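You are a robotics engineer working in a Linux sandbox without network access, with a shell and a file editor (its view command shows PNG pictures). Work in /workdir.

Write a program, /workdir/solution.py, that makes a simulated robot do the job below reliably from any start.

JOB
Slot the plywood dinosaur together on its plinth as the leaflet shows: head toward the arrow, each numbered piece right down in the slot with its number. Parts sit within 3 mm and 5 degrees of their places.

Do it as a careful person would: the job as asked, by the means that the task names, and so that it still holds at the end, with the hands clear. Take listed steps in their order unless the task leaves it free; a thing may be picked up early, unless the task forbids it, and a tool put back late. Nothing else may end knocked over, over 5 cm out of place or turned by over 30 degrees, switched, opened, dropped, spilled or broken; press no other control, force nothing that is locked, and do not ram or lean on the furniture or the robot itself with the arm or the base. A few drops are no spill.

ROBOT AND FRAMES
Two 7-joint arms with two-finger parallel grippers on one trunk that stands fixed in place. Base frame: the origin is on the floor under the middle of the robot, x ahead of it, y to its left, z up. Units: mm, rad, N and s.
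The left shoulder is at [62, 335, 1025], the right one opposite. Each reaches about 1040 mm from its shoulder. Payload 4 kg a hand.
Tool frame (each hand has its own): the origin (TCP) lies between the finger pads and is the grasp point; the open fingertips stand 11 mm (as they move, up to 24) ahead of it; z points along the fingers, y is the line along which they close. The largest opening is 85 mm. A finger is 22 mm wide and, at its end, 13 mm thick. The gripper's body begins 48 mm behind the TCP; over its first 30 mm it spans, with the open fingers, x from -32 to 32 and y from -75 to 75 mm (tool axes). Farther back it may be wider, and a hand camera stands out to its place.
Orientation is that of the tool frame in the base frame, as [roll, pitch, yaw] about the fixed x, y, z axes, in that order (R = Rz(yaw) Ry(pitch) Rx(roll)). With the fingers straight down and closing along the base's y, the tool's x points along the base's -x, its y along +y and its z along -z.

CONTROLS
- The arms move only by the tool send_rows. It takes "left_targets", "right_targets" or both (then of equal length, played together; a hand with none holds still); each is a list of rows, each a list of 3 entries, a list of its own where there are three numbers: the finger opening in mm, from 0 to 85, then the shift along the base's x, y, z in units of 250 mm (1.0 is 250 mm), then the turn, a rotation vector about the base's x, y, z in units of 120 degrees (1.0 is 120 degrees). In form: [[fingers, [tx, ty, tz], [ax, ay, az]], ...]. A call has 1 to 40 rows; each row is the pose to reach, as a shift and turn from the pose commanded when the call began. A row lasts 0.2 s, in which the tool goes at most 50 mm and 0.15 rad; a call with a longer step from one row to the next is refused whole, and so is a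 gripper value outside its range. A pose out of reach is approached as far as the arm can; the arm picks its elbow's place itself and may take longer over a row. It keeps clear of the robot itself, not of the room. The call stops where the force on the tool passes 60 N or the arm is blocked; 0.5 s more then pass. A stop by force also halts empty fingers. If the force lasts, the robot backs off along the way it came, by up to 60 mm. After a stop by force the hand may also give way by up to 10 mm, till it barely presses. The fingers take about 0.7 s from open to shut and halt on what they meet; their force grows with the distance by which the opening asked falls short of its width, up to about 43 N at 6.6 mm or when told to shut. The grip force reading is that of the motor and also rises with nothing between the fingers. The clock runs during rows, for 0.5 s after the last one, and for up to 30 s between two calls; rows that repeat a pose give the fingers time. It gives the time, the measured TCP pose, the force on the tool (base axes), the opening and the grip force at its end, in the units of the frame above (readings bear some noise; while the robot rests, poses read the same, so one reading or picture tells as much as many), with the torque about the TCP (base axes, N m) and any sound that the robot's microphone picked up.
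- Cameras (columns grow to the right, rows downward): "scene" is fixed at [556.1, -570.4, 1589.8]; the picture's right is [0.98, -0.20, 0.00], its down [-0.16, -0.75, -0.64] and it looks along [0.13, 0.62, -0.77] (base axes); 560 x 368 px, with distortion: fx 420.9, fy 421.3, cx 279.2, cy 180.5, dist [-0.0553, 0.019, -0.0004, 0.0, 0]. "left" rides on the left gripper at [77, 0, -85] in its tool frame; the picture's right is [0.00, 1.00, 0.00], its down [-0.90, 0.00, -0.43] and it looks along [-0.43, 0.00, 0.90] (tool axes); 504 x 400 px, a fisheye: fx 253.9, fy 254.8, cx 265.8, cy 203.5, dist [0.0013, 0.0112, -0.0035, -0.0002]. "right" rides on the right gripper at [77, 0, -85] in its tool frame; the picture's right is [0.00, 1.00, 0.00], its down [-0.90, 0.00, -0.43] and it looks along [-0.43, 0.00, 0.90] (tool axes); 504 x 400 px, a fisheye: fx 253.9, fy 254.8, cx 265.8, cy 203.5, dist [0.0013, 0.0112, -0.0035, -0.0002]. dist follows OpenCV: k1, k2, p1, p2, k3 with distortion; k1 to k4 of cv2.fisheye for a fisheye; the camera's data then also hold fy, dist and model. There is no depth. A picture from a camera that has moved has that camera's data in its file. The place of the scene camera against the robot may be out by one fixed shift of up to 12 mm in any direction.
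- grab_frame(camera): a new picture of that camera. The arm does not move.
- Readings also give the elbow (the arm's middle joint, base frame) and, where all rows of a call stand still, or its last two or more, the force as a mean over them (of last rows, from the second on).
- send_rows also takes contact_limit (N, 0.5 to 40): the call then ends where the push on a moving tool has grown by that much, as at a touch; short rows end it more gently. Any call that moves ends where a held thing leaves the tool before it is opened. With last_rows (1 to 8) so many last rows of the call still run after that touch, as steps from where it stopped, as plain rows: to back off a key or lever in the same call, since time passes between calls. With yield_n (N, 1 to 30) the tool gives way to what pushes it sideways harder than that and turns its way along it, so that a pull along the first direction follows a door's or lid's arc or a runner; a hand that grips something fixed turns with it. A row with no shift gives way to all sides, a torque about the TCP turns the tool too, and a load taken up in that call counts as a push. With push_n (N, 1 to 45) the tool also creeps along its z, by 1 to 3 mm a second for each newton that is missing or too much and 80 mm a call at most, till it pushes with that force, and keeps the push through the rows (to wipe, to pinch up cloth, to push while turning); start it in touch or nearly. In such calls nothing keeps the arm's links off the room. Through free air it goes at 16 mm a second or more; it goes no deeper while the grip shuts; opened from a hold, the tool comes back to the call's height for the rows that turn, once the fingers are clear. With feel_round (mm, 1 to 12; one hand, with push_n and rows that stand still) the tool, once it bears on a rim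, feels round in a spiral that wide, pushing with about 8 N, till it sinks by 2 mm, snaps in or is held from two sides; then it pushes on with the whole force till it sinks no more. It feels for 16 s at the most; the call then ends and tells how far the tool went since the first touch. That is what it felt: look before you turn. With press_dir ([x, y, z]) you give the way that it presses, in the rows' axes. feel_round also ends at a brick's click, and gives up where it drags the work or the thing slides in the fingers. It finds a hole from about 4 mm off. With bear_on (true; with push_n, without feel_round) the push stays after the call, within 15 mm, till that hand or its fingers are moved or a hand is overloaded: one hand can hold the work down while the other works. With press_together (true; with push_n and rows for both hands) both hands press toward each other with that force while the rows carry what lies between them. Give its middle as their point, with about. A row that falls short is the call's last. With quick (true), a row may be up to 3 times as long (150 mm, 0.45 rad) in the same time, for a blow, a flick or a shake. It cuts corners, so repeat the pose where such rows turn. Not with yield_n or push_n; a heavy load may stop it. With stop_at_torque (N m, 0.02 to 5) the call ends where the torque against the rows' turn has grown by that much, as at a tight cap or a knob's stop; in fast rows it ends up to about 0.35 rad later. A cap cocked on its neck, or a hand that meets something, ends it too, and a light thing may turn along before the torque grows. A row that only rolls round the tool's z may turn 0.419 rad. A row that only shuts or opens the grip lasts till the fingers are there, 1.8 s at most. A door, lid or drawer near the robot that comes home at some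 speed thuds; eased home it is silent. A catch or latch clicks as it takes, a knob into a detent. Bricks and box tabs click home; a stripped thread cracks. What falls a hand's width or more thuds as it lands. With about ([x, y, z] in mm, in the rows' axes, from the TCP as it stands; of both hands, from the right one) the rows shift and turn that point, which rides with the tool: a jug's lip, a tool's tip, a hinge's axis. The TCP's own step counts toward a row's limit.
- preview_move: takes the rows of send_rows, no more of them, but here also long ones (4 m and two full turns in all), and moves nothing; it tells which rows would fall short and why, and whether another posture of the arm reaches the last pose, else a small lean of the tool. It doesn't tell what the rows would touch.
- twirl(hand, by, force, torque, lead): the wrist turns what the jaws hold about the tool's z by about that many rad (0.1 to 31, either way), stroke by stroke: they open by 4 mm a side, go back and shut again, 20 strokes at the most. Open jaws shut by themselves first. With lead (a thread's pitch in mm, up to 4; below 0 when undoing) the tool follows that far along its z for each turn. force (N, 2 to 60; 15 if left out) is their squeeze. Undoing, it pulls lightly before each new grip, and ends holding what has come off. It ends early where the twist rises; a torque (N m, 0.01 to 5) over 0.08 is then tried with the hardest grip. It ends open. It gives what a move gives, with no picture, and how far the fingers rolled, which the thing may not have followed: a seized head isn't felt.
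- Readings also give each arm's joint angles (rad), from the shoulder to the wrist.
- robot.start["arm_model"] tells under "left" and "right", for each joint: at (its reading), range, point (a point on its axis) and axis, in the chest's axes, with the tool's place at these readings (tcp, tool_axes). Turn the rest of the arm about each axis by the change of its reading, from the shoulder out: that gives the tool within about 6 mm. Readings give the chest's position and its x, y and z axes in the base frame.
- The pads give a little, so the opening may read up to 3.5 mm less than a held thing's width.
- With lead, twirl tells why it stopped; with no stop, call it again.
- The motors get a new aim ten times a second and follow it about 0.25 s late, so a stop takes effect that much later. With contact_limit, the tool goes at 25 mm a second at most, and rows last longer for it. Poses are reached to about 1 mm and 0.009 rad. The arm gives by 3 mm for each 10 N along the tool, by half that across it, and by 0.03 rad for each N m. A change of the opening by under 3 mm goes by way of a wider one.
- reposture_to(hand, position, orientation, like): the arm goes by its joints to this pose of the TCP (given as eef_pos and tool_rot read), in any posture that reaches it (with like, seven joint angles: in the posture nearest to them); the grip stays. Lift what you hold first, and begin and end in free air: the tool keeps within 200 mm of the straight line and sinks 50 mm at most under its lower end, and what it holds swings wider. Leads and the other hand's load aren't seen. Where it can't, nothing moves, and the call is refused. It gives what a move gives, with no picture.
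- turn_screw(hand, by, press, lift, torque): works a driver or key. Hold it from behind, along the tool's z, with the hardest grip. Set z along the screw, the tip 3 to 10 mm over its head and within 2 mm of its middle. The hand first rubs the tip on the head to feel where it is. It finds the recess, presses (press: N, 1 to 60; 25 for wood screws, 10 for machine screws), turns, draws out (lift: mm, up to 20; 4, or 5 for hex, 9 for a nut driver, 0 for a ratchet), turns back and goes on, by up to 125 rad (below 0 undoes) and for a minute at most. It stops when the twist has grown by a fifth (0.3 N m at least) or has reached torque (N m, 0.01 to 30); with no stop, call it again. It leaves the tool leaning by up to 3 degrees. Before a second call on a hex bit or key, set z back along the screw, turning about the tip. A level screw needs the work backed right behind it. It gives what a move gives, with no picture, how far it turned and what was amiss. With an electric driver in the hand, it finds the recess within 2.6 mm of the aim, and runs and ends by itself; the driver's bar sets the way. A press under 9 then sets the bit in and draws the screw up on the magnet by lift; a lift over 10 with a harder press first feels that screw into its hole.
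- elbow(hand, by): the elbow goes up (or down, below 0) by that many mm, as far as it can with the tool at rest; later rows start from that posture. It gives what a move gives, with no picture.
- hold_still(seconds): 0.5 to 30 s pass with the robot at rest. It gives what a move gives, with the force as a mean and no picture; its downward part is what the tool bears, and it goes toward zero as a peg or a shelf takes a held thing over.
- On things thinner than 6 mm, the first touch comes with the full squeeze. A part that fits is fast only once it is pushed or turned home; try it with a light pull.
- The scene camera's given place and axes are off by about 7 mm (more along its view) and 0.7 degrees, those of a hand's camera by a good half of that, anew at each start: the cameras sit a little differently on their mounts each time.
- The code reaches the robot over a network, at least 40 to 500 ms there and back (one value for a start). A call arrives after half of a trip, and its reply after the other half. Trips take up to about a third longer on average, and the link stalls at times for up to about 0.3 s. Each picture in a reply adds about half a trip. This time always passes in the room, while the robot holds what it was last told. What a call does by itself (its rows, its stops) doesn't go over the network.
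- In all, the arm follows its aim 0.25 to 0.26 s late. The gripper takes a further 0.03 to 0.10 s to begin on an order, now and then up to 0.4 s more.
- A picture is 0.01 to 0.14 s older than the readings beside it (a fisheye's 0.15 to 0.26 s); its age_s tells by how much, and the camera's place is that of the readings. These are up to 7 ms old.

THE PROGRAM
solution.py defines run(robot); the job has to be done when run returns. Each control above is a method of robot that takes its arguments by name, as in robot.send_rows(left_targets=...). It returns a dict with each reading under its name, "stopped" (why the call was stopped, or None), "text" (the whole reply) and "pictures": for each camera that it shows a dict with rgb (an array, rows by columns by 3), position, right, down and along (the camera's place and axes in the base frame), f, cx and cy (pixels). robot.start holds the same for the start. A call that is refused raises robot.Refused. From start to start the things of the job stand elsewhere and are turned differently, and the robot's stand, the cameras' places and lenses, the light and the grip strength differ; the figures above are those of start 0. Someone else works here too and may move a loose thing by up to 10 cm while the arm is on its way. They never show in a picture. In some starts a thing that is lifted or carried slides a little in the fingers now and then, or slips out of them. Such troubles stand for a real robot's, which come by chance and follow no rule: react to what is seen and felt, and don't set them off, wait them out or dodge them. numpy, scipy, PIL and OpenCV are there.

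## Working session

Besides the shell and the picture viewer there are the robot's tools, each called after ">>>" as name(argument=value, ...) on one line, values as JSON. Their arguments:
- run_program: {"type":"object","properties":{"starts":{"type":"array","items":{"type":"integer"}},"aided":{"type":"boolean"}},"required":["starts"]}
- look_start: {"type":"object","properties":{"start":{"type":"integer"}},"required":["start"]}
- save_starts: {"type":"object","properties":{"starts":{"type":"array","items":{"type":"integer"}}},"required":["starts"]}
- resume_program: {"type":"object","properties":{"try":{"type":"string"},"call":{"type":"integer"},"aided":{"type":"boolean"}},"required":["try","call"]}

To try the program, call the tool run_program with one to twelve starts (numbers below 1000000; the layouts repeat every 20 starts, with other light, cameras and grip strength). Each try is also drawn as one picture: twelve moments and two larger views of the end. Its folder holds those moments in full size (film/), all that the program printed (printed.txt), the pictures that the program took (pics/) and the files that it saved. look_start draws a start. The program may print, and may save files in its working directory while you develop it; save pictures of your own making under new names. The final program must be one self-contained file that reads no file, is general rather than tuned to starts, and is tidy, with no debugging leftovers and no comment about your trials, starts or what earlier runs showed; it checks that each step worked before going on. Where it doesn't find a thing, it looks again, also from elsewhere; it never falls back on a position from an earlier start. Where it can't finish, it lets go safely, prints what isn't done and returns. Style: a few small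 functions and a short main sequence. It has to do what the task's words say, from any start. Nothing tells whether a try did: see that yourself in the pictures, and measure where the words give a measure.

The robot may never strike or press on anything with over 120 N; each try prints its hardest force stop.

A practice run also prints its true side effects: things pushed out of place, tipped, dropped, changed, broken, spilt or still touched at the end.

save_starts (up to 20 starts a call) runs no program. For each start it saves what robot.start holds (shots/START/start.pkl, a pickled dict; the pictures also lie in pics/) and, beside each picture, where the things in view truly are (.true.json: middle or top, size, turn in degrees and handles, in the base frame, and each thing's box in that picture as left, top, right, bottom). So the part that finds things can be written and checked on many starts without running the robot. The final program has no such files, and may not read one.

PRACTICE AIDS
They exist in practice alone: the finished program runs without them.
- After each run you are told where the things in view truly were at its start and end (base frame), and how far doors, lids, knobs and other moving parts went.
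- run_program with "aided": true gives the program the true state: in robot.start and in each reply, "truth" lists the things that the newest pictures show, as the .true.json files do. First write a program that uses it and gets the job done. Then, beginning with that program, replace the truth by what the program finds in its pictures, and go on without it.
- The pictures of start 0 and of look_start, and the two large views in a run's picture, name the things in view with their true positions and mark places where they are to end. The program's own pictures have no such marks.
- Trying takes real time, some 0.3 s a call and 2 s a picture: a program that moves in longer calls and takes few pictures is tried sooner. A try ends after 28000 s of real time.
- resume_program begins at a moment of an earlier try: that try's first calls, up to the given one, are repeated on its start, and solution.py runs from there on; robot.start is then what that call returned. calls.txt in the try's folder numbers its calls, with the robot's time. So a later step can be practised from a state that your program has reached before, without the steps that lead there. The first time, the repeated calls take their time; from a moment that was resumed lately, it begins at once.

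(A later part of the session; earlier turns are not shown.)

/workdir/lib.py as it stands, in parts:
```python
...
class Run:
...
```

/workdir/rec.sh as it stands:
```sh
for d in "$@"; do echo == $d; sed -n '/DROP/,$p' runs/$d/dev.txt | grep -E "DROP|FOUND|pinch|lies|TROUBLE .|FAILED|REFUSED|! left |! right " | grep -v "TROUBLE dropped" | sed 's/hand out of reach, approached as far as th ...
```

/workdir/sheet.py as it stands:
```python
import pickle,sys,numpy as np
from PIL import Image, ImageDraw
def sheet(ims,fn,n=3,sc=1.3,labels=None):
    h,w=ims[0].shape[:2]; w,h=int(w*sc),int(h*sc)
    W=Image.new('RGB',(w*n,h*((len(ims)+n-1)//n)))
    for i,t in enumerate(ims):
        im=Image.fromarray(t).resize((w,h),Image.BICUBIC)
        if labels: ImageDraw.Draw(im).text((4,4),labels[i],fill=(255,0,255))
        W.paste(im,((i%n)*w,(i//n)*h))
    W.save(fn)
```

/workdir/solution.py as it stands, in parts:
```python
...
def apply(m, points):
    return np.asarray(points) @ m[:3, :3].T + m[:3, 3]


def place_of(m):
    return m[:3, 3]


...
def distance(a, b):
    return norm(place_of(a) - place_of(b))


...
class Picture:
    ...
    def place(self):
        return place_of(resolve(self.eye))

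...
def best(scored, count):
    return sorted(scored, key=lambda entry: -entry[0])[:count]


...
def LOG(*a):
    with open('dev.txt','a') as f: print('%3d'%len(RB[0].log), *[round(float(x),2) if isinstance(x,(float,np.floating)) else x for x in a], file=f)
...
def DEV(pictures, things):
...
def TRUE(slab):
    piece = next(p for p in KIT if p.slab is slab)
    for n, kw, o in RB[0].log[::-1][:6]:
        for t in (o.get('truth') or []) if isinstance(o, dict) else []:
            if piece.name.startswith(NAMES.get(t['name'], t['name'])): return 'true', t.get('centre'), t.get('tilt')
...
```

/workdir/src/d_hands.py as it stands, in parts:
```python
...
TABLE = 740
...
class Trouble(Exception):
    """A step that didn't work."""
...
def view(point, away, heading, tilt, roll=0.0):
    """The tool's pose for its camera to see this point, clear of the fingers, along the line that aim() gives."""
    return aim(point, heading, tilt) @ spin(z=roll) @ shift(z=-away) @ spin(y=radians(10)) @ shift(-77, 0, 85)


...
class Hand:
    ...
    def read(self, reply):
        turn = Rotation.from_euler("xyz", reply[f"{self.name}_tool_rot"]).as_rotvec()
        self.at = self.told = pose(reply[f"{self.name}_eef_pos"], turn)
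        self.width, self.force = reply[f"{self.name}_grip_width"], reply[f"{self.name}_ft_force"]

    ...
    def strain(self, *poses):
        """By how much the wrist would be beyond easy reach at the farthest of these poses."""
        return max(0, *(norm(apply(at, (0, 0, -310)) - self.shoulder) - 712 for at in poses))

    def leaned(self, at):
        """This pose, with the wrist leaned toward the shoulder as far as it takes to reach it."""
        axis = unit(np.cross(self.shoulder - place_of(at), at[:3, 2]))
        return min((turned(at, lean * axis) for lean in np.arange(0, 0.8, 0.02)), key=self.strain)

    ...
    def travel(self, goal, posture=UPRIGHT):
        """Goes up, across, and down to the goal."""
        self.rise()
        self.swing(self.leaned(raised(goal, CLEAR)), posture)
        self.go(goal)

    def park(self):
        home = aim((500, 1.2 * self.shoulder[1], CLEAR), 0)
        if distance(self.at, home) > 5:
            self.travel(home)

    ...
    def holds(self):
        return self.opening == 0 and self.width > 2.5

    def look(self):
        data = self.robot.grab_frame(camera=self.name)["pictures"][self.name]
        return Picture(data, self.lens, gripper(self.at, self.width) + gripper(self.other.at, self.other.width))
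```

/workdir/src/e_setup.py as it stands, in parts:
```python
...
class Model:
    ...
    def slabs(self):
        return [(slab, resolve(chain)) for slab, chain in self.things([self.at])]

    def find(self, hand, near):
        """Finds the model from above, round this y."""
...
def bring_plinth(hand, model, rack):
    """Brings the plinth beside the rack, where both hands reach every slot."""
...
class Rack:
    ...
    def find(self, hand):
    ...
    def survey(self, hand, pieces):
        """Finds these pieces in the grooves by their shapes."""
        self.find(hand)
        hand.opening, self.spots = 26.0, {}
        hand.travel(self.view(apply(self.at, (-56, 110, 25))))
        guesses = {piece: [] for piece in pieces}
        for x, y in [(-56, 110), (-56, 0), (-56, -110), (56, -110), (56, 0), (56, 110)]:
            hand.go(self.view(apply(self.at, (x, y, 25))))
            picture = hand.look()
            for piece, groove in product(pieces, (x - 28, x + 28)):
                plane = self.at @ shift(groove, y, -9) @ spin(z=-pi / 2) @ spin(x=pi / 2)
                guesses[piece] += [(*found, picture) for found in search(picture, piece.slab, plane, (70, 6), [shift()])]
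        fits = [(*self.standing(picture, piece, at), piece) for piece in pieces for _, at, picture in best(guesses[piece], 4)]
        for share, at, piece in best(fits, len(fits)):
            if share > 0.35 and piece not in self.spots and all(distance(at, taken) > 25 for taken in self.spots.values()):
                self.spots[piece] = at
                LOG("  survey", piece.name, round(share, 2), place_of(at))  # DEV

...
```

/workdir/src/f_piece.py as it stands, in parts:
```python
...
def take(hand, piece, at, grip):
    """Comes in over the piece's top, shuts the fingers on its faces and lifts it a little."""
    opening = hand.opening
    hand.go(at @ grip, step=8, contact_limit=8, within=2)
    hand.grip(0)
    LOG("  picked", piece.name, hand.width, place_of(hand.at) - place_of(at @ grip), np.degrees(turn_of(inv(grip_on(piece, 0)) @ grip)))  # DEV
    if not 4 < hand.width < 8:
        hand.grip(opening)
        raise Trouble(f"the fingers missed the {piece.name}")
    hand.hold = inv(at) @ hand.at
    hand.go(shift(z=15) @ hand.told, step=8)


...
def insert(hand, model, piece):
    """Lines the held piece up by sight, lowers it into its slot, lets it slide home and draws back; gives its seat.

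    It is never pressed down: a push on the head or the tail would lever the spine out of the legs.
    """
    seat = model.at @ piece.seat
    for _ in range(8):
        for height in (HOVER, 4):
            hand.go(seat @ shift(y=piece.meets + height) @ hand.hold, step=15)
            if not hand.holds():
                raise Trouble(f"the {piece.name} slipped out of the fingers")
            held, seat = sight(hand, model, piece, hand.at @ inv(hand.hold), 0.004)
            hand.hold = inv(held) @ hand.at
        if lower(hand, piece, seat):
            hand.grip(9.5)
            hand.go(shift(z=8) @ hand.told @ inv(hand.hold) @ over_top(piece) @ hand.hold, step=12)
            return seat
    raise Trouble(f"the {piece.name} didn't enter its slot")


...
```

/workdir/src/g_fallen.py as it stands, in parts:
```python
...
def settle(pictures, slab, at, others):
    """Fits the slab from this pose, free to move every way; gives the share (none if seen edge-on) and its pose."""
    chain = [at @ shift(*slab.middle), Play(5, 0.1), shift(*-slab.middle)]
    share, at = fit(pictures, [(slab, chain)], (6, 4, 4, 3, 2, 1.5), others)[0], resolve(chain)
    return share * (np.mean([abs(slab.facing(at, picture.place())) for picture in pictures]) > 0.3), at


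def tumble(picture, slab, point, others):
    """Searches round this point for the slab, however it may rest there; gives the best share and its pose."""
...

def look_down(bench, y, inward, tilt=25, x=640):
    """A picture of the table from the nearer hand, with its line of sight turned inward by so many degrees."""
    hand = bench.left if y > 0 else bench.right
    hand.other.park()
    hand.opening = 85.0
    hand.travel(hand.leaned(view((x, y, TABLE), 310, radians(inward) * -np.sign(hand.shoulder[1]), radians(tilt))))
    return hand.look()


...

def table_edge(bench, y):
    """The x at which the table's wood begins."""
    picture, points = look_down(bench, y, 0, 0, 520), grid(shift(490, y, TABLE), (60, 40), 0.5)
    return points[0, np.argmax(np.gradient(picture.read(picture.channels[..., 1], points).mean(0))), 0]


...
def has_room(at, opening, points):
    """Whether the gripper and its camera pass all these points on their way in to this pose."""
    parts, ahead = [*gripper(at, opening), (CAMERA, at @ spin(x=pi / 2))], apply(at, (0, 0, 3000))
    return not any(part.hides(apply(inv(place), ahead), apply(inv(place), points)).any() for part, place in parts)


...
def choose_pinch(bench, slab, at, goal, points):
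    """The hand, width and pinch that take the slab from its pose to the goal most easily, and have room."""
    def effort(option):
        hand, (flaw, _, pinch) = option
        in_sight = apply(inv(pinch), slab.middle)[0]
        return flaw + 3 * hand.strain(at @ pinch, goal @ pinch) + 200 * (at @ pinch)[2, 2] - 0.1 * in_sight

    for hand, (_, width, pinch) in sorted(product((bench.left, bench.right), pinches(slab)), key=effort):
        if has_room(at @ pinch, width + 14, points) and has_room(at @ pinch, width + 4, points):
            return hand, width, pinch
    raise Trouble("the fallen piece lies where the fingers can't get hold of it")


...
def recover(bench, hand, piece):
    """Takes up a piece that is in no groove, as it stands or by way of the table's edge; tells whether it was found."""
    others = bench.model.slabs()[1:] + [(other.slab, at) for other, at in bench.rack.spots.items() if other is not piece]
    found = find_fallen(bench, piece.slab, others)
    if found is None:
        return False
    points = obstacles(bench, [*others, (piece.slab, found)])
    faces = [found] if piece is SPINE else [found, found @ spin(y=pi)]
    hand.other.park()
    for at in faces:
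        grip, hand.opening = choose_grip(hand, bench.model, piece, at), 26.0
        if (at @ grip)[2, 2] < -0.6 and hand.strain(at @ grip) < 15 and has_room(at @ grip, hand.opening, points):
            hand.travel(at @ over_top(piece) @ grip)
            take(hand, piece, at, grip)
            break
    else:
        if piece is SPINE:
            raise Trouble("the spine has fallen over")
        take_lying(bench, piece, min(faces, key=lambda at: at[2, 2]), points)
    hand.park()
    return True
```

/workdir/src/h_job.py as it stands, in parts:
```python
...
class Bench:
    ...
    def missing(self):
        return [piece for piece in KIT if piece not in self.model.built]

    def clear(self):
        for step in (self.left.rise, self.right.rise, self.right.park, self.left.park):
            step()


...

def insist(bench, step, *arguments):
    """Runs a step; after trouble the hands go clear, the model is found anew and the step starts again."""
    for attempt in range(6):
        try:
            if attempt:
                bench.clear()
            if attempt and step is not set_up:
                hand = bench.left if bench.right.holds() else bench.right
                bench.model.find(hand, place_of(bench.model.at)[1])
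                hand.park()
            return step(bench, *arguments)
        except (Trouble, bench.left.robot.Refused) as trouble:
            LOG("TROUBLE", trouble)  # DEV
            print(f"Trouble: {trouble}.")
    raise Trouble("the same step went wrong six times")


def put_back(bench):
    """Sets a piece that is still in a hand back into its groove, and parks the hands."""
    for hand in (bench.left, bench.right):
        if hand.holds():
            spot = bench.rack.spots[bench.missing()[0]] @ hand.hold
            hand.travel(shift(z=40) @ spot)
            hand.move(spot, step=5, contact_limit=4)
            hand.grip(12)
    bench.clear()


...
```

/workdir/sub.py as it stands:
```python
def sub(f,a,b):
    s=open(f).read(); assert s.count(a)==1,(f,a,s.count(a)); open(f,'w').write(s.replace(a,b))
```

```bash
cd /workdir; ./rec.sh 025_start3 025_start5 025_start6 025_start7
```

```text
== 025_start3
177 DROP fore legs 0.63 [756.1 139.9 925.2]
223   FOUND? 0.25 [733.05 130.16 793.67] [0.71 0.6  0.36] ('true', [722.0, 115.0, 786.0], 47)
263   FOUND? 0.85 [721.55 115.74 787.38] [0.1  0.68 0.72] ('true', [722.0, 115.0, 786.0], 47)
306 DROP hind legs 1.37 [688.1 -58.9 974.6]
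363   FOUND? 0.11 [657.31 -90.68 787.22] [-0.11  0.99 -0.1 ] ('true', [733.0, -221.0, 783.0], 180)
377   FOUND? 0.25 [790.96 197.27 751.17] [ 0.15 -0.07  0.99] ('true', [733.0, -221.0, 783.0], 180)
391   FOUND? 0.43 [ 733.08 -220.24  784.3 ] [ 0. -1. -0.] ('true', [733.0, -221.0, 783.0], 180)
397   pinch right 21.05 edge 506.5 [-0.84 -0.26 -0.48] [-0.03  0.48  0.88] [31.    6.86  3.73] 253.73
401    REFUSED reposture_to it found no way there; nothing moved
403    REFUSED reposture_to it found no way there; nothing moved
405    REFUSED reposture_to it found no way there; nothing moved
407    REFUSED reposture_to it found no way there; nothing moved
409    REFUSED reposture_to it found no way there; nothing moved
410 TROUBLE the right hand didn't get across
462   FOUND? 0.16 [694.46 210.13 782.38] [0.99 0.1  0.  ] ('true', [733.0, -221.0, 783.0], 180)
476   FOUND? 0.39 [ 733.71 -219.94  783.43] [ 0. -1. -0.] ('true', [733.0, -221.0, 783.0], 180)
482   pinch right 21.05 edge 506.0 [-0.84 -0.26 -0.48] [-0.03  0.48  0.88] [31.    6.86  3.73] 254.26
486    REFUSED reposture_to it found no way there; nothing moved
488    REFUSED reposture_to it found no way there; nothing moved
490    REFUSED reposture_to it found no way there; nothing moved
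492    REFUSED reposture_to it found no way there; nothing moved
494    REFUSED reposture_to it found no way there; nothing moved
495 TROUBLE the right hand didn't get across
495 FAILED hind legs
== 025_start5
205 DROP hind legs 0.2 [756.2  31.1 866.8]
251   FOUND? 0.0 [727.24  69.07 798.36] [0.7  0.57 0.43] ('true', [726.0, 17.0, 782.0], 50)
263   FOUND? 0.28 [714.72  12.85 770.57] [0.35 0.19 0.92] ('true', [726.0, 17.0, 782.0], 50)
295   FOUND? 0.18 [723.26 350.76 757.58] [ 0.22 -0.01  0.98] ('true', [726.0, 17.0, 782.0], 50)
311   FOUND? 0.78 [725.4   15.73 783.2 ] [-0.01  0.65  0.76] ('true', [726.0, 17.0, 782.0], 50)
315   pinch left 64.38 edge 506.5 [-0.2  -0.06 -0.98] [ 0.05 -0.48  0.88] [-0.45 84.08  9.17] 50.17
318    ! left : row 2 (row 2: joint 4 at its end (1 is at the shoulder); short by 33.0 mm and 0.122 rad)
325 TROUBLE the left hand didn't get to its place
362   FOUND? 0.25 [731.51  70.45 793.64] [-0.75  0.52 -0.41] ('true', [726.0, 17.0, 782.0], 50)
374   FOUND? 0.27 [714.35  12.39 771.09] [-0.36  0.15 -0.92] ('true', [726.0, 17.0, 782.0], 50)
394   FOUND? 0.18 [691.8  211.17 786.26] [0.99 0.1  0.  ] ('true', [726.0, 17.0, 782.0], 50)
422   FOUND? 0.78 [725.21  15.8  783.31] [-0.01  0.65  0.76] ('true', [726.0, 17.0, 782.0], 50)
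426   pinch left 64.38 edge 506.0 [-0.2  -0.06 -0.98] [ 0.05 -0.48  0.88] [-0.45 84.08  9.17] 49.79
436 TROUBLE the left hand didn't get to its place
436 FAILED hind legs
== 025_start6
182 DROP hind legs 1.71 [ 621.9 -134.   976.2]
228   FOUND? 0.26 [744.7  147.63 780.28] [0.89 0.27 0.37] ('true', [630.0, -146.0, 801.0], 0)
246   FOUND? 0.28 [733.41 -93.94 743.98] [-0.15 -0.1  -0.98] ('true', [630.0, -146.0, 801.0], 0)
260   FOUND? 0.25 [768.54 196.42 789.98] [0.66 0.65 0.39] ('true', [630.0, -146.0, 801.0], 0)
314 TROUBLE the model or the hind legs isn't where it should be
354   FOUND? 0.0 [731.07 136.71 796.86] [0.58 0.68 0.45] ('true', [630.0, -146.0, 801.0], 0)
378   FOUND? 0.15 [694.27 211.29 782.54] [0.99 0.17 0.01] ('true', [630.0, -146.0, 801.0], 0)
430   FOUND? 0.18 [553.34 424.54 789.63] [ 0.15 -0.81  0.57] ('true', [630.0, -146.0, 801.0], 0)
440 TROUBLE the model or the hind legs isn't where it should be
440 FAILED hind legs
== 025_start7
113 DROP fore legs 1.12 [743.1 159.2 977.9]
159   FOUND? 0.38 [849.26 180.24 779.8 ] [-0.95 -0.1  -0.29] ('true', [888.0, 173.0, 743.0], 90)
163   pinch left 41.94 edge 506.5 [-0.7   0.07 -0.71] [0.47 0.1  0.88] [-1.77 68.15 -2.34] 324.28
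165    REFUSED reposture_to it found no way there; nothing moved
167    REFUSED reposture_to it found no way there; nothing moved
169    REFUSED reposture_to it found no way there; nothing moved
171    REFUSED reposture_to it found no way there; nothing moved
173    REFUSED reposture_to it found no way there; nothing moved
174 TROUBLE the left hand didn't get across
210   FOUND? 0.39 [848.58 180.89 780.31] [-0.95 -0.09 -0.3 ] ('true', [888.0, 173.0, 743.0], 90)
214   pinch left 41.94 edge 506.5 [-0.69  0.07 -0.72] [0.47 0.1  0.88] [-1.77 68.15 -2.34] 322.14
216    REFUSED reposture_to it found no way there; nothing moved
218    REFUSED reposture_to it found no way there; nothing moved
220    REFUSED reposture_to it found no way there; nothing moved
222    REFUSED reposture_to it found no way there; nothing moved
224    REFUSED reposture_to it found no way there; nothing moved
225 TROUBLE the left hand didn't get across
225 FAILED fore legs
```

```bash
cd /workdir; python - <<'EOF'
from sub import sub
s=open('src/g_fallen.py').read()
old=s[s.index('def look_down'):s.index('def table_edge')]
sub('src/g_fallen.py',old,'''def look_down(bench, y, inward, tilt, x=640):
    """A picture of the table from the nearer hand, its line of sight turned inward and tilted by so many degrees."""
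    hand, tilt = bench.left if y > 0 else bench.right, radians(tilt)
    hand.other.park()
    hand.opening = 85.0
    hand.travel(hand.leaned(view((x, y, TABLE), 280 / np.cos(tilt), radians(inward) * -np.sign(hand.shoulder[1]), tilt)))
    return hand.look()


def find_fallen(bench, slab, others):
    """Searches the table strip by strip, from three sides; a find has to hold in two more pictures."""
    finds, strips = [(0.35, None)], place_of(bench.rack.at)[1] + np.array([0, -120, -240, 120, -360, 240])
    for (inward, tilt), y in product([(25, 25), (85, 25), (55, 42)], strips):
        picture = look_down(bench, y, inward, tilt)
        share, at = best([tumble(picture, slab, (x, y, TABLE), others) for x in (560, 670, 780)], 1)[0]
        LOG("  tumble", y, inward, share, apply(at, slab.middle), at[2, :3])  # DEV
        if share > 0.3:
            pictures = [look_down(bench, apply(at, slab.middle)[1], inward + turn, tilt) for turn in (-25, 35)]
            finds.append(settle([picture, *pictures], slab, at, others))
            share, at = finds[-1]  # DEV
            DEV([picture, *pictures], [(slab, [at])])  # DEV
            if share > 0.3: LOG("  FOUND?", share, apply(at, slab.middle), at[2, :3], TRUE(slab))  # DEV
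            if finds[-1][0] > 0.55:
                break
    return best(finds, 1)[0][1]


''')
sub('src/g_fallen.py','''        if has_room(at @ pinch, width + 14, points) and has_room(at @ pinch, width + 4, points):
''','''        in_reach = (at @ pinch)[2, 2] < -0.6 and hand.strain(at @ pinch, goal @ pinch) < 15
        if in_reach and all(has_room(at @ pinch, width + gap, points) for gap in (14, 4)):
''')
sub('src/g_fallen.py','''[(other.slab, at) for other, at in bench.rack.spots.items() if other is not piece]''','''[(other.slab, at) for other, at in bench.rack.spots.items() if other in waiting]''')
sub('src/g_fallen.py','''    others = bench.model.slabs()[1:]''','''    waiting = [other for other in bench.missing() if other is not piece]
    others = bench.model.slabs()[1:]''')
sub('src/e_setup.py','''        hand.opening, self.spots = 26.0, {}
''','''        hand.opening, spots = 26.0, {}
''')
sub('src/e_setup.py','''            if share > 0.35 and piece not in self.spots and all(distance(at, taken) > 25 for taken in self.spots.values()):
                self.spots[piece] = at
''','''            if share > 0.35 and piece not in spots and all(distance(at, taken) > 25 for taken in spots.values()):
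                self.spots[piece] = spots[piece] = at
''')
sub('src/d_hands.py','''        return self.opening == 0 and self.width > 2.5''','''        """Whether the fingers are shut on a piece's faces."""
        return self.opening == 0 and 4 < self.width < 8''')
sub('src/f_piece.py','    if not 4 < hand.width < 8:\n','    if not hand.holds():\n')
s=open('src/h_job.py').read()
old=s[s.index('def insist'):s.index('def put_back')]
sub('src/h_job.py',old,'''def regain(bench):
    """Takes the hands clear and finds the model anew; a plinth that is still bare is brought back to its place."""
    bench.clear()
    hand, model = bench.left if bench.right.holds() else bench.right, bench.model
    if model.built:
        model.find(hand, place_of(model.at)[1])
    elif bench.rack.spots:
        bring_plinth(hand, model, bench.rack)
    hand.park()


def insist(bench, step, *arguments):
    """Runs a step, and after any trouble starts it again."""
    for attempt in range(6):
        try:
            if attempt:
                regain(bench)
            return step(bench, *arguments)
        except Exception as trouble:
            LOG("TROUBLE", repr(trouble)[8:])  # DEV
            if not isinstance(trouble, Trouble): LOG("BUG", __import__("traceback").format_exc())  # DEV
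            print(f"Trouble: {trouble}.")
    raise Trouble("the same step went wrong six times")


''')
EOF
sed -i 's/TROUBLE \.|/TROUBLE .{6}|BUG|/' rec.sh
./build.sh dev dev_slip.py; sed -i 's/for attempt in range(6):/for attempt in range(3):/; s/^            print(f"Trouble: {trouble}.")$//' solution.py
```

```text
1212 solution.py
```

>>> run_program(starts=[6,8,9,10,11], aided=true)

```text
start 6: the program ran to its end; ended at 987 s after 359 calls; force stops 0; side effects: none; picture: runs/026_start6/film.png
truly, at the start (base frame, mm): model plinth middle [645.0, -292.0, 749.0], turned -27.0 degrees; fore leg piece middle [755.0, 129.0, 790.0], turned -90.0 degrees; hind leg piece middle [755.0, 17.0, 790.0], turned -90.0 degrees; dinosaur spine middle [643.0, 125.0, 772.0], turned -90.0 degrees; horn piece middle [699.0, 96.0, 779.0], turned -90.0 degrees; neck frill middle [755.0, 243.0, 780.0], turned -90.0 degrees; shoulder rib middle [587.0, 9.0, 776.0], turned -90.0 degrees; chest rib middle [699.0, 247.0, 781.0], turned -90.0 degrees; belly rib middle [699.0, 11.0, 785.0], turned -90.0 degrees; flank rib middle [587.0, 247.0, 778.0], turned -90.0 degrees; loin rib middle [587.0, 155.0, 773.0], turned -90.0 degrees; large tail bone middle [699.0, 157.0, 769.0], turned -90.0 degrees; small tail bone middle [587.0, 83.0, 767.0], turned -90.0 degrees; green plug middle [562.0, 416.0, 746.0], turned 180.0 degrees; blue plug middle [605.0, 438.0, 746.0], turned 180.0 degrees; planet gear middle [596.0, -480.0, 747.0], turned -90.0 degrees
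truly, at the end (base frame, mm): model plinth middle [617.0, -165.0, 749.0], turned -131.0 degrees; fore leg piece middle [659.0, -117.0, 789.0], turned -41.0 degrees; hind leg piece middle [725.0, -277.0, 783.0], turned 126.0 degrees; dinosaur spine middle [643.0, 125.0, 772.0], turned -90.0 degrees; horn piece middle [699.0, 96.0, 779.0], turned -90.0 degrees; neck frill middle [755.0, 243.0, 780.0], turned -90.0 degrees; shoulder rib middle [587.0, 9.0, 776.0], turned -90.0 degrees; chest rib middle [699.0, 247.0, 781.0], turned -90.0 degrees; belly rib middle [699.0, 11.0, 785.0], turned -90.0 degrees; flank rib middle [587.0, 247.0, 778.0], turned -90.0 degrees; loin rib middle [587.0, 155.0, 773.0], turned -90.0 degrees; large tail bone middle [699.0, 157.0, 769.0], turned -90.0 degrees; small tail bone middle [587.0, 83.0, 767.0], turned -90.0 degrees; planet gear middle [596.0, -480.0, 747.0], turned -90.0 degrees; green plug middle [562.0, 416.0, 746.0], turned 180.0 degrees; planet gear middle [681.0, -485.0, 747.0], turned -83.0 degrees

start 8: the program ran to its end; ended at 3190 s after 1478 calls; force stops 0; side effects: tri horns is still touched; picture: runs/026_start8/film.png
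truly, at the start (base frame, mm): model plinth middle [689.0, -60.0, 749.0], turned 65.0 degrees; fore leg piece middle [755.0, 229.0, 790.0], turned -90.0 degrees; hind leg piece middle [755.0, 117.0, 790.0], turned -90.0 degrees; dinosaur spine middle [643.0, 225.0, 772.0], turned -90.0 degrees; horn piece middle [699.0, 196.0, 779.0], turned -90.0 degrees; neck frill middle [755.0, 343.0, 780.0], turned -90.0 degrees; shoulder rib middle [587.0, 109.0, 776.0], turned -90.0 degrees; chest rib middle [699.0, 347.0, 781.0], turned -90.0 degrees; belly rib middle [699.0, 111.0, 785.0], turned -90.0 degrees; flank rib middle [587.0, 347.0, 778.0], turned -90.0 degrees; loin rib middle [587.0, 255.0, 773.0], turned -90.0 degrees; large tail bone middle [699.0, 257.0, 769.0], turned -90.0 degrees; small tail bone middle [587.0, 183.0, 767.0], turned -90.0 degrees; green plug middle [562.0, 516.0, 746.0], turned 180.0 degrees; blue plug middle [605.0, 538.0, 746.0], turned 180.0 degrees; yellow plug middle [691.0, 506.0, 746.0], turned 180.0 degrees
truly, at the end (base frame, mm): model plinth middle [629.0, -68.0, 749.0], turned -135.0 degrees; fore leg piece middle [674.0, -23.0, 789.0], turned -45.0 degrees; hind leg piece middle [585.0, -112.0, 789.0], turned -45.0 degrees; dinosaur spine middle [628.0, -69.0, 824.0], turned -135.0 degrees; horn piece middle [521.0, 381.0, 1000.0], turned -70.0 degrees; neck frill middle [691.0, -6.0, 842.0], turned -45.0 degrees; shoulder rib middle [659.0, -38.0, 830.0], turned -45.0 degrees; chest rib middle [644.0, -53.0, 828.0], turned -45.0 degrees; belly rib middle [629.0, -68.0, 826.0], turned -45.0 degrees; flank rib middle [614.0, -83.0, 831.0], turned 134.0 degrees; loin rib middle [600.0, -97.0, 833.0], turned 135.0 degrees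; large tail bone middle [546.0, -11.0, 743.0], turned -140.0 degrees; small tail bone middle [552.0, -145.0, 821.0], turned -46.0 degrees; planet gear middle [596.0, -380.0, 747.0], turned -90.0 degrees; ring gear middle [611.0, -500.0, 747.0], turned -90.0 degrees; green plug middle [562.0, 516.0, 746.0], turned 180.0 degrees

start 9: the program ran to its end; ended at 2775 s after 938 calls; force stops 0; side effects: none; picture: runs/026_start9/film.png
truly, at the start (base frame, mm): model plinth middle [618.0, -131.0, 749.0], turned 105.0 degrees; fore leg piece middle [755.0, 229.0, 790.0], turned -90.0 degrees; hind leg piece middle [755.0, 117.0, 790.0], turned -90.0 degrees; dinosaur spine middle [643.0, 225.0, 772.0], turned -90.0 degrees; horn piece middle [699.0, 196.0, 779.0], turned -90.0 degrees; neck frill middle [755.0, 343.0, 780.0], turned -90.0 degrees; shoulder rib middle [587.0, 109.0, 776.0], turned -90.0 degrees; chest rib middle [699.0, 347.0, 781.0], turned -90.0 degrees; belly rib middle [699.0, 111.0, 785.0], turned -90.0 degrees; flank rib middle [587.0, 347.0, 778.0], turned -90.0 degrees; loin rib middle [587.0, 255.0, 773.0], turned -90.0 degrees; large tail bone middle [699.0, 257.0, 769.0], turned -90.0 degrees; small tail bone middle [587.0, 183.0, 767.0], turned -90.0 degrees; green plug middle [562.0, 516.0, 746.0], turned 180.0 degrees; blue plug middle [605.0, 538.0, 746.0], turned 180.0 degrees; red plug middle [648.0, 552.0, 746.0], turned 180.0 degrees
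truly, at the end (base frame, mm): model plinth middle [618.0, -64.0, 749.0], turned -136.0 degrees; fore leg piece middle [664.0, -21.0, 789.0], turned -46.0 degrees; hind leg piece middle [572.0, -108.0, 789.0], turned -47.0 degrees; dinosaur spine middle [617.0, -65.0, 824.0], turned -136.0 degrees; horn piece middle [699.0, 196.0, 779.0], turned -90.0 degrees; neck frill middle [755.0, 343.0, 780.0], turned -90.0 degrees; shoulder rib middle [648.0, -35.0, 830.0], turned -45.0 degrees; chest rib middle [633.0, -50.0, 828.0], turned -46.0 degrees; belly rib middle [637.0, 71.0, 782.0], turned 97.0 degrees; flank rib middle [618.0, -1.0, 782.0], turned -91.0 degrees; loin rib middle [587.0, 255.0, 773.0], turned -90.0 degrees; large tail bone middle [699.0, 257.0, 769.0], turned -90.0 degrees; small tail bone middle [587.0, 183.0, 767.0], turned -90.0 degrees; planet gear middle [596.0, -380.0, 747.0], turned -90.0 degrees; ring gear middle [611.0, -500.0, 747.0], turned -90.0 degrees; planet gear middle [681.0, -385.0, 747.0], turned -83.0 degrees

start 10: the program ran to its end; ended at 2521 s after 924 calls; force stops 0; side effects: tri rib4 on the floor; tri tail2 is still touched; picture: runs/026_start10/film.png
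truly, at the start (base frame, mm): model plinth middle [680.0, -228.0, 749.0], turned -33.0 degrees; fore leg piece middle [755.0, 129.0, 790.0], turned -90.0 degrees; hind leg piece middle [755.0, 17.0, 790.0], turned -90.0 degrees; dinosaur spine middle [643.0, 125.0, 772.0], turned -90.0 degrees; horn piece middle [699.0, 96.0, 779.0], turned -90.0 degrees; neck frill middle [755.0, 243.0, 780.0], turned -90.0 degrees; shoulder rib middle [587.0, 9.0, 776.0], turned -90.0 degrees; chest rib middle [699.0, 247.0, 781.0], turned -90.0 degrees; belly rib middle [699.0, 11.0, 785.0], turned -90.0 degrees; flank rib middle [587.0, 247.0, 778.0], turned -90.0 degrees; loin rib middle [587.0, 155.0, 773.0], turned -90.0 degrees; large tail bone middle [699.0, 157.0, 769.0], turned -90.0 degrees; small tail bone middle [587.0, 83.0, 767.0], turned -90.0 degrees; green plug middle [562.0, 416.0, 746.0], turned 180.0 degrees; blue plug middle [605.0, 438.0, 746.0], turned 180.0 degrees; yellow plug middle [691.0, 406.0, 746.0], turned 180.0 degrees
truly, at the end (base frame, mm): model plinth middle [625.0, -157.0, 749.0], turned -131.0 degrees; fore leg piece middle [666.0, -109.0, 789.0], turned -41.0 degrees; hind leg piece middle [584.0, -205.0, 789.0], turned -41.0 degrees; dinosaur spine middle [624.0, -158.0, 824.0], turned -131.0 degrees; horn piece middle [699.0, 96.0, 779.0], turned -90.0 degrees; neck frill middle [755.0, 243.0, 780.0], turned -90.0 degrees; shoulder rib middle [652.0, -125.0, 830.0], turned -41.0 degrees; chest rib middle [639.0, -141.0, 828.0], turned -41.0 degrees; belly rib middle [625.0, -157.0, 826.0], turned -41.0 degrees; loin rib middle [597.0, -189.0, 833.0], turned -41.0 degrees; large tail bone middle [568.0, -223.0, 826.0], turned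 -41.0 degrees; small tail bone middle [500.0, 325.0, 909.0], turned -10.0 degrees; green plug middle [562.0, 416.0, 746.0], turned 180.0 degrees; blue plug middle [605.0, 438.0, 746.0], turned 180.0 degrees; red plug middle [648.0, 452.0, 746.0], turned 180.0 degrees; yellow plug middle [691.0, 406.0, 746.0], turned 180.0 degrees

start 11: the program ran to its end; ended at 460 s after 213 calls; force stops 0; side effects: tri fore is still touched; picture: runs/026_start11/film.png
truly, at the start (base frame, mm): model plinth middle [674.0, -292.0, 749.0], turned -145.0 degrees; fore leg piece middle [755.0, 129.0, 790.0], turned -90.0 degrees; hind leg piece middle [755.0, 17.0, 790.0], turned -90.0 degrees; dinosaur spine middle [643.0, 125.0, 772.0], turned -90.0 degrees; horn piece middle [699.0, 96.0, 779.0], turned -90.0 degrees; neck frill middle [755.0, 243.0, 780.0], turned -90.0 degrees; shoulder rib middle [587.0, 9.0, 776.0], turned -90.0 degrees; chest rib middle [699.0, 247.0, 781.0], turned -90.0 degrees; belly rib middle [699.0, 11.0, 785.0], turned -90.0 degrees; flank rib middle [587.0, 247.0, 778.0], turned -90.0 degrees; loin rib middle [587.0, 155.0, 773.0], turned -90.0 degrees; large tail bone middle [699.0, 157.0, 769.0], turned -90.0 degrees; small tail bone middle [587.0, 83.0, 767.0], turned -90.0 degrees; green plug middle [562.0, 416.0, 746.0], turned 180.0 degrees; blue plug middle [605.0, 438.0, 746.0], turned 180.0 degrees; yellow plug middle [691.0, 406.0, 746.0], turned 180.0 degrees
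truly, at the end (base frame, mm): model plinth middle [626.0, -161.0, 749.0], turned -136.0 degrees; fore leg piece middle [544.0, 364.0, 997.0], turned 114.0 degrees; hind leg piece middle [762.0, 17.0, 789.0], turned -90.0 degrees; dinosaur spine middle [643.0, 125.0, 772.0], turned -90.0 degrees; horn piece middle [699.0, 124.0, 779.0], turned -89.0 degrees; neck frill middle [755.0, 243.0, 780.0], turned -90.0 degrees; shoulder rib middle [587.0, 9.0, 776.0], turned -90.0 degrees; chest rib middle [699.0, 247.0, 781.0], turned -90.0 degrees; belly rib middle [693.0, 10.0, 784.0], turned -90.0 degrees; flank rib middle [587.0, 247.0, 778.0], turned -90.0 degrees; loin rib middle [587.0, 155.0, 773.0], turned -90.0 degrees; large tail bone middle [699.0, 163.0, 769.0], turned -89.0 degrees; small tail bone middle [587.0, 83.0, 767.0], turned -90.0 degrees; green plug middle [562.0, 416.0, 746.0], turned 180.0 degrees; blue plug middle [605.0, 438.0, 746.0], turned 180.0 degrees; planet gear middle [596.0, -480.0, 747.0], turned -90.0 degrees
```

```bash
cd /workdir; ./rec.sh 026_start6 026_start8 026_start9 026_start10 026_start11
```

```text
== 026_start6
182 DROP hind legs 1.71 [ 622.1 -133.5  978. ]
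262   FOUND? 0.57 [ 724.87 -275.95  783.8 ] [-0. -1. -0.] ('true', [725.0, -277.0, 783.0], 180)
268 TROUBLE "the fallen piece lies where the fingers can't get hold of it")
351   FOUND? 0.58 [ 724.56 -275.95  783.96] [ 0. -1.  0.] ('true', [725.0, -277.0, 783.0], 180)
357 TROUBLE "the fallen piece lies where the fingers can't get hold of it")
357 FAILED hind legs
== 026_start8
313 DROP chest rib (4) 1.52 [667.3 145.6 968.9]
365   FOUND? 0.81 [631.53 151.57 756.46] [-0.01 -0.    1.  ] ('true', [631.0, 152.0, 758.0], 90)
369   pinch left 16.1 edge 506.0 [ 0.21  0.13 -0.97] [-0.03 -0.25  0.97] [ 0.01 64.05 -0.25] 0
376   pinched 16.6 [ 1.57  0.89 -4.  ] [-0.2, 0.1, 3.0]
381   in pinch 0.21 [-3.96 -3.03 -0.  ] [ 0.   -0.   -0.77]
391   lies [509.8 180.  743. ] ('true', [512.0, 182.0, 743.0], 90)
400    REFUSED reposture_to it found no way there; nothing moved
402    REFUSED reposture_to it found no way there; nothing moved
404    REFUSED reposture_to it found no way there; nothing moved
406    REFUSED reposture_to it found no way there; nothing moved
408    REFUSED reposture_to it found no way there; nothing moved
409 TROUBLE "the left hand didn't get across")
410    REFUSED reposture_to it found no way there; nothing moved
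412    REFUSED reposture_to it found no way there; nothing moved
414    REFUSED reposture_to it found no way there; nothing moved
416    REFUSED reposture_to it found no way there; nothing moved
418    REFUSED reposture_to it found no way there; nothing moved
427    ! left : row 2 (row 2: joint 5, 7 at its end (1 is at the shoulder); short by 34.0 mm and 0.07 rad)
497 DROP flank rib (6) 0.61 [589.4 355.  910.8]
563   FOUND? 0.69 [561.43 331.13 754.4 ] [ 0.43 -0.22 -0.88] ('true', [561.0, 330.0, 753.0], 103)
567   pinch left 25.0 edge 506.0 [ 0.03 -0.24 -0.97] [-0.26  0.4   0.88] [14.63 30.1   0.06] 0
573   pinched 24.2 [-0.79 -1.73 -2.12] [-1.3, 2.2, 4.8]
578   in pinch 0.42 [-1.21  3.57  0.  ] [-0.   0.  -0.2]
586   lies [509.05 180.   743.  ] ('true', [509.0, 180.0, 743.0], 90)
594    REFUSED reposture_to it found no way there; nothing moved
596    REFUSED reposture_to it found no way there; nothing moved
598    REFUSED reposture_to it found no way there; nothing moved
600    REFUSED reposture_to it found no way there; nothing moved
602    REFUSED reposture_to it found no way there; nothing moved
603 TROUBLE "the left hand didn't get across")
604    REFUSED reposture_to it found no way there; nothing moved
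606    REFUSED reposture_to it found no way there; nothing moved
608    REFUSED reposture_to it found no way there; nothing moved
610    REFUSED reposture_to it found no way there; nothing moved
612    REFUSED reposture_to it found no way there; nothing moved
659 DROP loin rib (7) 0.88 [589.5 264.6 941.3]
709   FOUND? 0.69 [563.13 227.64 753.29] [ 0.54 -0.24 -0.81] ('true', [562.0, 227.0, 753.0], 104)
713   pinch left 56.31 edge 506.5 [ 0.25  0.23 -0.94] [-0.47 -0.09  0.88] [ 2.66 25.95 -0.17] 0
721   pinched 55.9 [-2.52 -1.07 -0.68] [-1.2, 0.2, 0.6]
724    REFUSED reposture_to it found no way there; nothing moved
726    REFUSED reposture_to it found no way there; nothing moved
728    REFUSED reposture_to it found no way there; nothing moved
730    REFUSED reposture_to it found no way there; nothing moved
732    REFUSED reposture_to it found no way there; nothing moved
735   in pinch 0.22 [ 1.19 -1.59  0.  ] [-0.    0.    4.92]
744   lies [508.51 180.   743.  ] ('true', [511.0, 181.0, 743.0], 90)
753    REFUSED reposture_to it found no way there; nothing moved
755    REFUSED reposture_to it found no way there; nothing moved
757    REFUSED reposture_to it found no way there; nothing moved
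759    REFUSED reposture_to it found no way there; nothing moved
761    REFUSED reposture_to it found no way there; nothing moved
762 TROUBLE "the left hand didn't get across")
763    REFUSED reposture_to it found no way there; nothing moved
765    REFUSED reposture_to it found no way there; nothing moved
767    REFUSED reposture_to it found no way there; nothing moved
769    REFUSED reposture_to it found no way there; nothing moved
771    REFUSED reposture_to it found no way there; nothing moved
819 DROP large tail bone (8) 1.76 [594.7 -29.2 945.4]
897   FOUND? 0.34 [544.68 -11.09 750.14] [ 0.09  0.38 -0.92] ('true', [546.0, -11.0, 743.0], 90)
945   FOUND? 0.46 [547.05 -11.54 743.21] [-0.03 -0.03  1.  ] ('true', [546.0, -11.0, 743.0], 90)
978    ! left : row 1 (row 1: joint 4 at its end (1 is at the shoulder); short by 6.0 mm and 0.0 rad)
983    ! left : row 1 (row 1: joint 4, 7 at its end (1 is at the shoulder); short by 33.0 mm and 0.0 rad)
985 TROUBLE "the left hand didn't get to its place")
1032   FOUND? 0.31 [762.21 277.81 775.94] [-0.91  0.06  0.41] ('true', [546.0, -11.0, 743.0], 90)
1059   FOUND? 0.39 [546.   -11.01 743.98] [-0.16  0.    0.99] ('true', [546.0, -11.0, 743.0], 90)
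1123   FOUND? 0.44 [546.63 -11.55 743.25] [-0.03 -0.04  1.  ] ('true', [546.0, -11.0, 743.0], 90)
1169 TROUBLE "the left hand didn't get to its place")
1169 FAILED large tail bone (8)
1217 DROP frill (2) 0.73 [756.1 352.8 918.5]
1284   FOUND? 0.96 [706.85 340.2  757.95] [ 0. -0. -1.] ('true', [707.0, 341.0, 758.0], 90)
1288   pinch left 68.85 edge 506.5 [ 0.21  0.13 -0.97] [-0.18 -0.17  0.97] [ 9.15 36.67  7.07] 0
1295   pinched 69.2 [ 1.1   1.03 -4.13] [0.0, 0.7, 5.4]
1300   in pinch 0.22 [-2.43 -1.95 -0.  ] [ 0.   -0.   -1.77]
1309   lies [510.07 180.   743.  ] ('true', [511.0, 181.0, 743.0], 90)
1317    REFUSED reposture_to it found no way there; nothing moved
1319    REFUSED reposture_to it found no way there; nothing moved
1321    REFUSED reposture_to it found no way there; nothing moved
1323    REFUSED reposture_to it found no way there; nothing moved
1325    REFUSED reposture_to it found no way there; nothing moved
1326 TROUBLE "the left hand didn't get across")
1327    REFUSED reposture_to it found no way there; nothing moved
1329    REFUSED reposture_to it found no way there; nothing moved
1331    REFUSED reposture_to it found no way there; nothing moved
1333    REFUSED reposture_to it found no way there; nothing moved
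1335    REFUSED reposture_to it found no way there; nothing moved
1378 DROP horns (1) 0.95 [702.5 211.3 940. ]
1442   FOUND? 0.86 [726.22 139.44 757.49] [ 0.02 -0.01 -1.  ] ('true', [727.0, 140.0, 758.0], 90)
1446   pinch left 30.06 edge 506.5 [ 0.01 -0.02 -1.  ] [0. 0. 1.] [ 0.   15.94  0.42] 0
1454   pinched 30.0 [ 0.99 -0.13 -1.03] [0.6, -0.4, 2.5]
1457    REFUSED reposture_to it found no way there; nothing moved
1459    REFUSED reposture_to it found no way there; nothing moved
1461    REFUSED reposture_to it found no way there; nothing moved
1463    REFUSED reposture_to it found no way there; nothing moved
1465    REFUSED reposture_to it found no way there; nothing moved
1466 TROUBLE "the left hand didn't get across")
1467    REFUSED reposture_to it found no way there; nothing moved
1469    REFUSED reposture_to it found no way there; nothing moved
1471    REFUSED reposture_to it found no way there; nothing moved
1473    REFUSED reposture_to it found no way there; nothing moved
1475    REFUSED reposture_to it found no way there; nothing moved
1476 TROUBLE "the left hand didn't get across")
1476 FAILED horns (1)
== 026_start9
308 DROP belly rib (5) 1.57 [650.5  18.2 976.3]
445    ! left : row 2 (row 2: joint 4 at its end (1 is at the shoulder); short by 38.0 mm and 0.0 rad)
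452 TROUBLE "the left hand didn't get to its place")
607 TROUBLE "the model or the belly rib (5) isn't where it should be")
607 FAILED belly rib (5)
621 DROP flank rib (6) 1.47 [592.2 154.5 960.4]
777 TROUBLE "the left hand didn't get to its place")
922   FOUND? 0.31 [700.   518.17 745.09] [ 0.6  -0.36  0.72] ('true', [618.0, -1.0, 782.0], 18)
936 TROUBLE "the left hand didn't get to its place")
936 FAILED flank rib (6)
== 026_start10
246 DROP shoulder rib (3) 0.53 [587.   16.3 896. ]
304 DROP chest rib (4) 0.21 [700.3 255.6 862.3]
370   FOUND? 0.79 [693.07 239.15 781.7 ] [-0.    0.98 -0.18] ('true', [693.0, 239.0, 781.0], 11)
445 DROP flank rib (6) 1.93 [ 602.2 -138.8  962.8]
570    ! left : row 1 (row 1: joint 4 at its end (1 is at the shoulder); short by 11.0 mm and 0.0 rad)
577 TROUBLE "the left hand didn't get to its place")
696 TROUBLE "the left hand didn't get to its place")
696 FAILED flank rib (6)
711 DROP loin rib (7) 0.95 [588.3 163.  948.4]
796 DROP small tail bone (9) 0.88 [586.8  90.6 928.8]
846   FOUND? 0.71 [561.46  91.49 754.76] [-0.23 -0.42 -0.88] ('true', [562.0, 92.0, 753.0], 115)
850   pinch left 29.92 edge 505.5 [ 0.04  0.21 -0.98] [0.02 0.48 0.88] [0.03 2.42 0.36] 0
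857   pinched 30.0 [-0.35  0.66 -0.37] [-0.6, 0.6, 0.3]
860    REFUSED reposture_to it found no way there; nothing moved
862    REFUSED reposture_to it found no way there; nothing moved
864    REFUSED reposture_to it found no way there; nothing moved
866    REFUSED reposture_to it found no way there; nothing moved
868    REFUSED reposture_to it found no way there; nothing moved
871   in pinch 0.63 [0.43 3.46 0.  ] [-0.    0.   -0.47]
879   lies [508.76 180.   743.  ] ('true', [511.0, 180.0, 743.0], 90)
888    REFUSED reposture_to it found no way there; nothing moved
890    REFUSED reposture_to it found no way there; nothing moved
892    REFUSED reposture_to it found no way there; nothing moved
894    REFUSED reposture_to it found no way there; nothing moved
896    REFUSED reposture_to it found no way there; nothing moved
897 TROUBLE "the left hand didn't get across")
898    REFUSED reposture_to it found no way there; nothing moved
900    REFUSED reposture_to it found no way there; nothing moved
902    REFUSED reposture_to it found no way there; nothing moved
904    REFUSED reposture_to it found no way there; nothing moved
906    REFUSED reposture_to it found no way there; nothing moved
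915    ! left : row 1 (row 1: joint 5, 7 at its end (1 is at the shoulder); short by 31.0 mm and 0.035 rad)
922 TROUBLE "the left hand didn't get to its place")
922 FAILED small tail bone (9)
== 026_start11
113 DROP fore legs 1.49 [706.4  19.5 978.5]
166   FOUND? 0.31 [690.83  66.42 791.61] [ 0.72 -0.37 -0.59] ('true', [694.0, 61.0, 780.0], 92)
178   FOUND? 0.79 [694.1   60.06 780.84] [-0.72 -0.04  0.7 ] ('true', [694.0, 61.0, 780.0], 92)
182   pinch left 21.05 edge 506.5 [ 0.11 -0.71 -0.7 ] [0. 0. 1.] [22.5  13.92 -0.12] 0
189   pinched 21.2 [ 0.08  0.58 -0.27] [-1.0, -0.5, 0.2]
192    REFUSED reposture_to it found no way there; nothing moved
194    REFUSED reposture_to it found no way there; nothing moved
196    REFUSED reposture_to it found no way there; nothing moved
198    REFUSED reposture_to it found no way there; nothing moved
200    REFUSED reposture_to it found no way there; nothing moved
201 TROUBLE "the left hand didn't get across")
202    REFUSED reposture_to it found no way there; nothing moved
204    REFUSED reposture_to it found no way there; nothing moved
206    REFUSED reposture_to it found no way there; nothing moved
208    REFUSED reposture_to it found no way there; nothing moved
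210    REFUSED reposture_to it found no way there; nothing moved
211 TROUBLE "the left hand didn't get across")
211 FAILED fore legs
```

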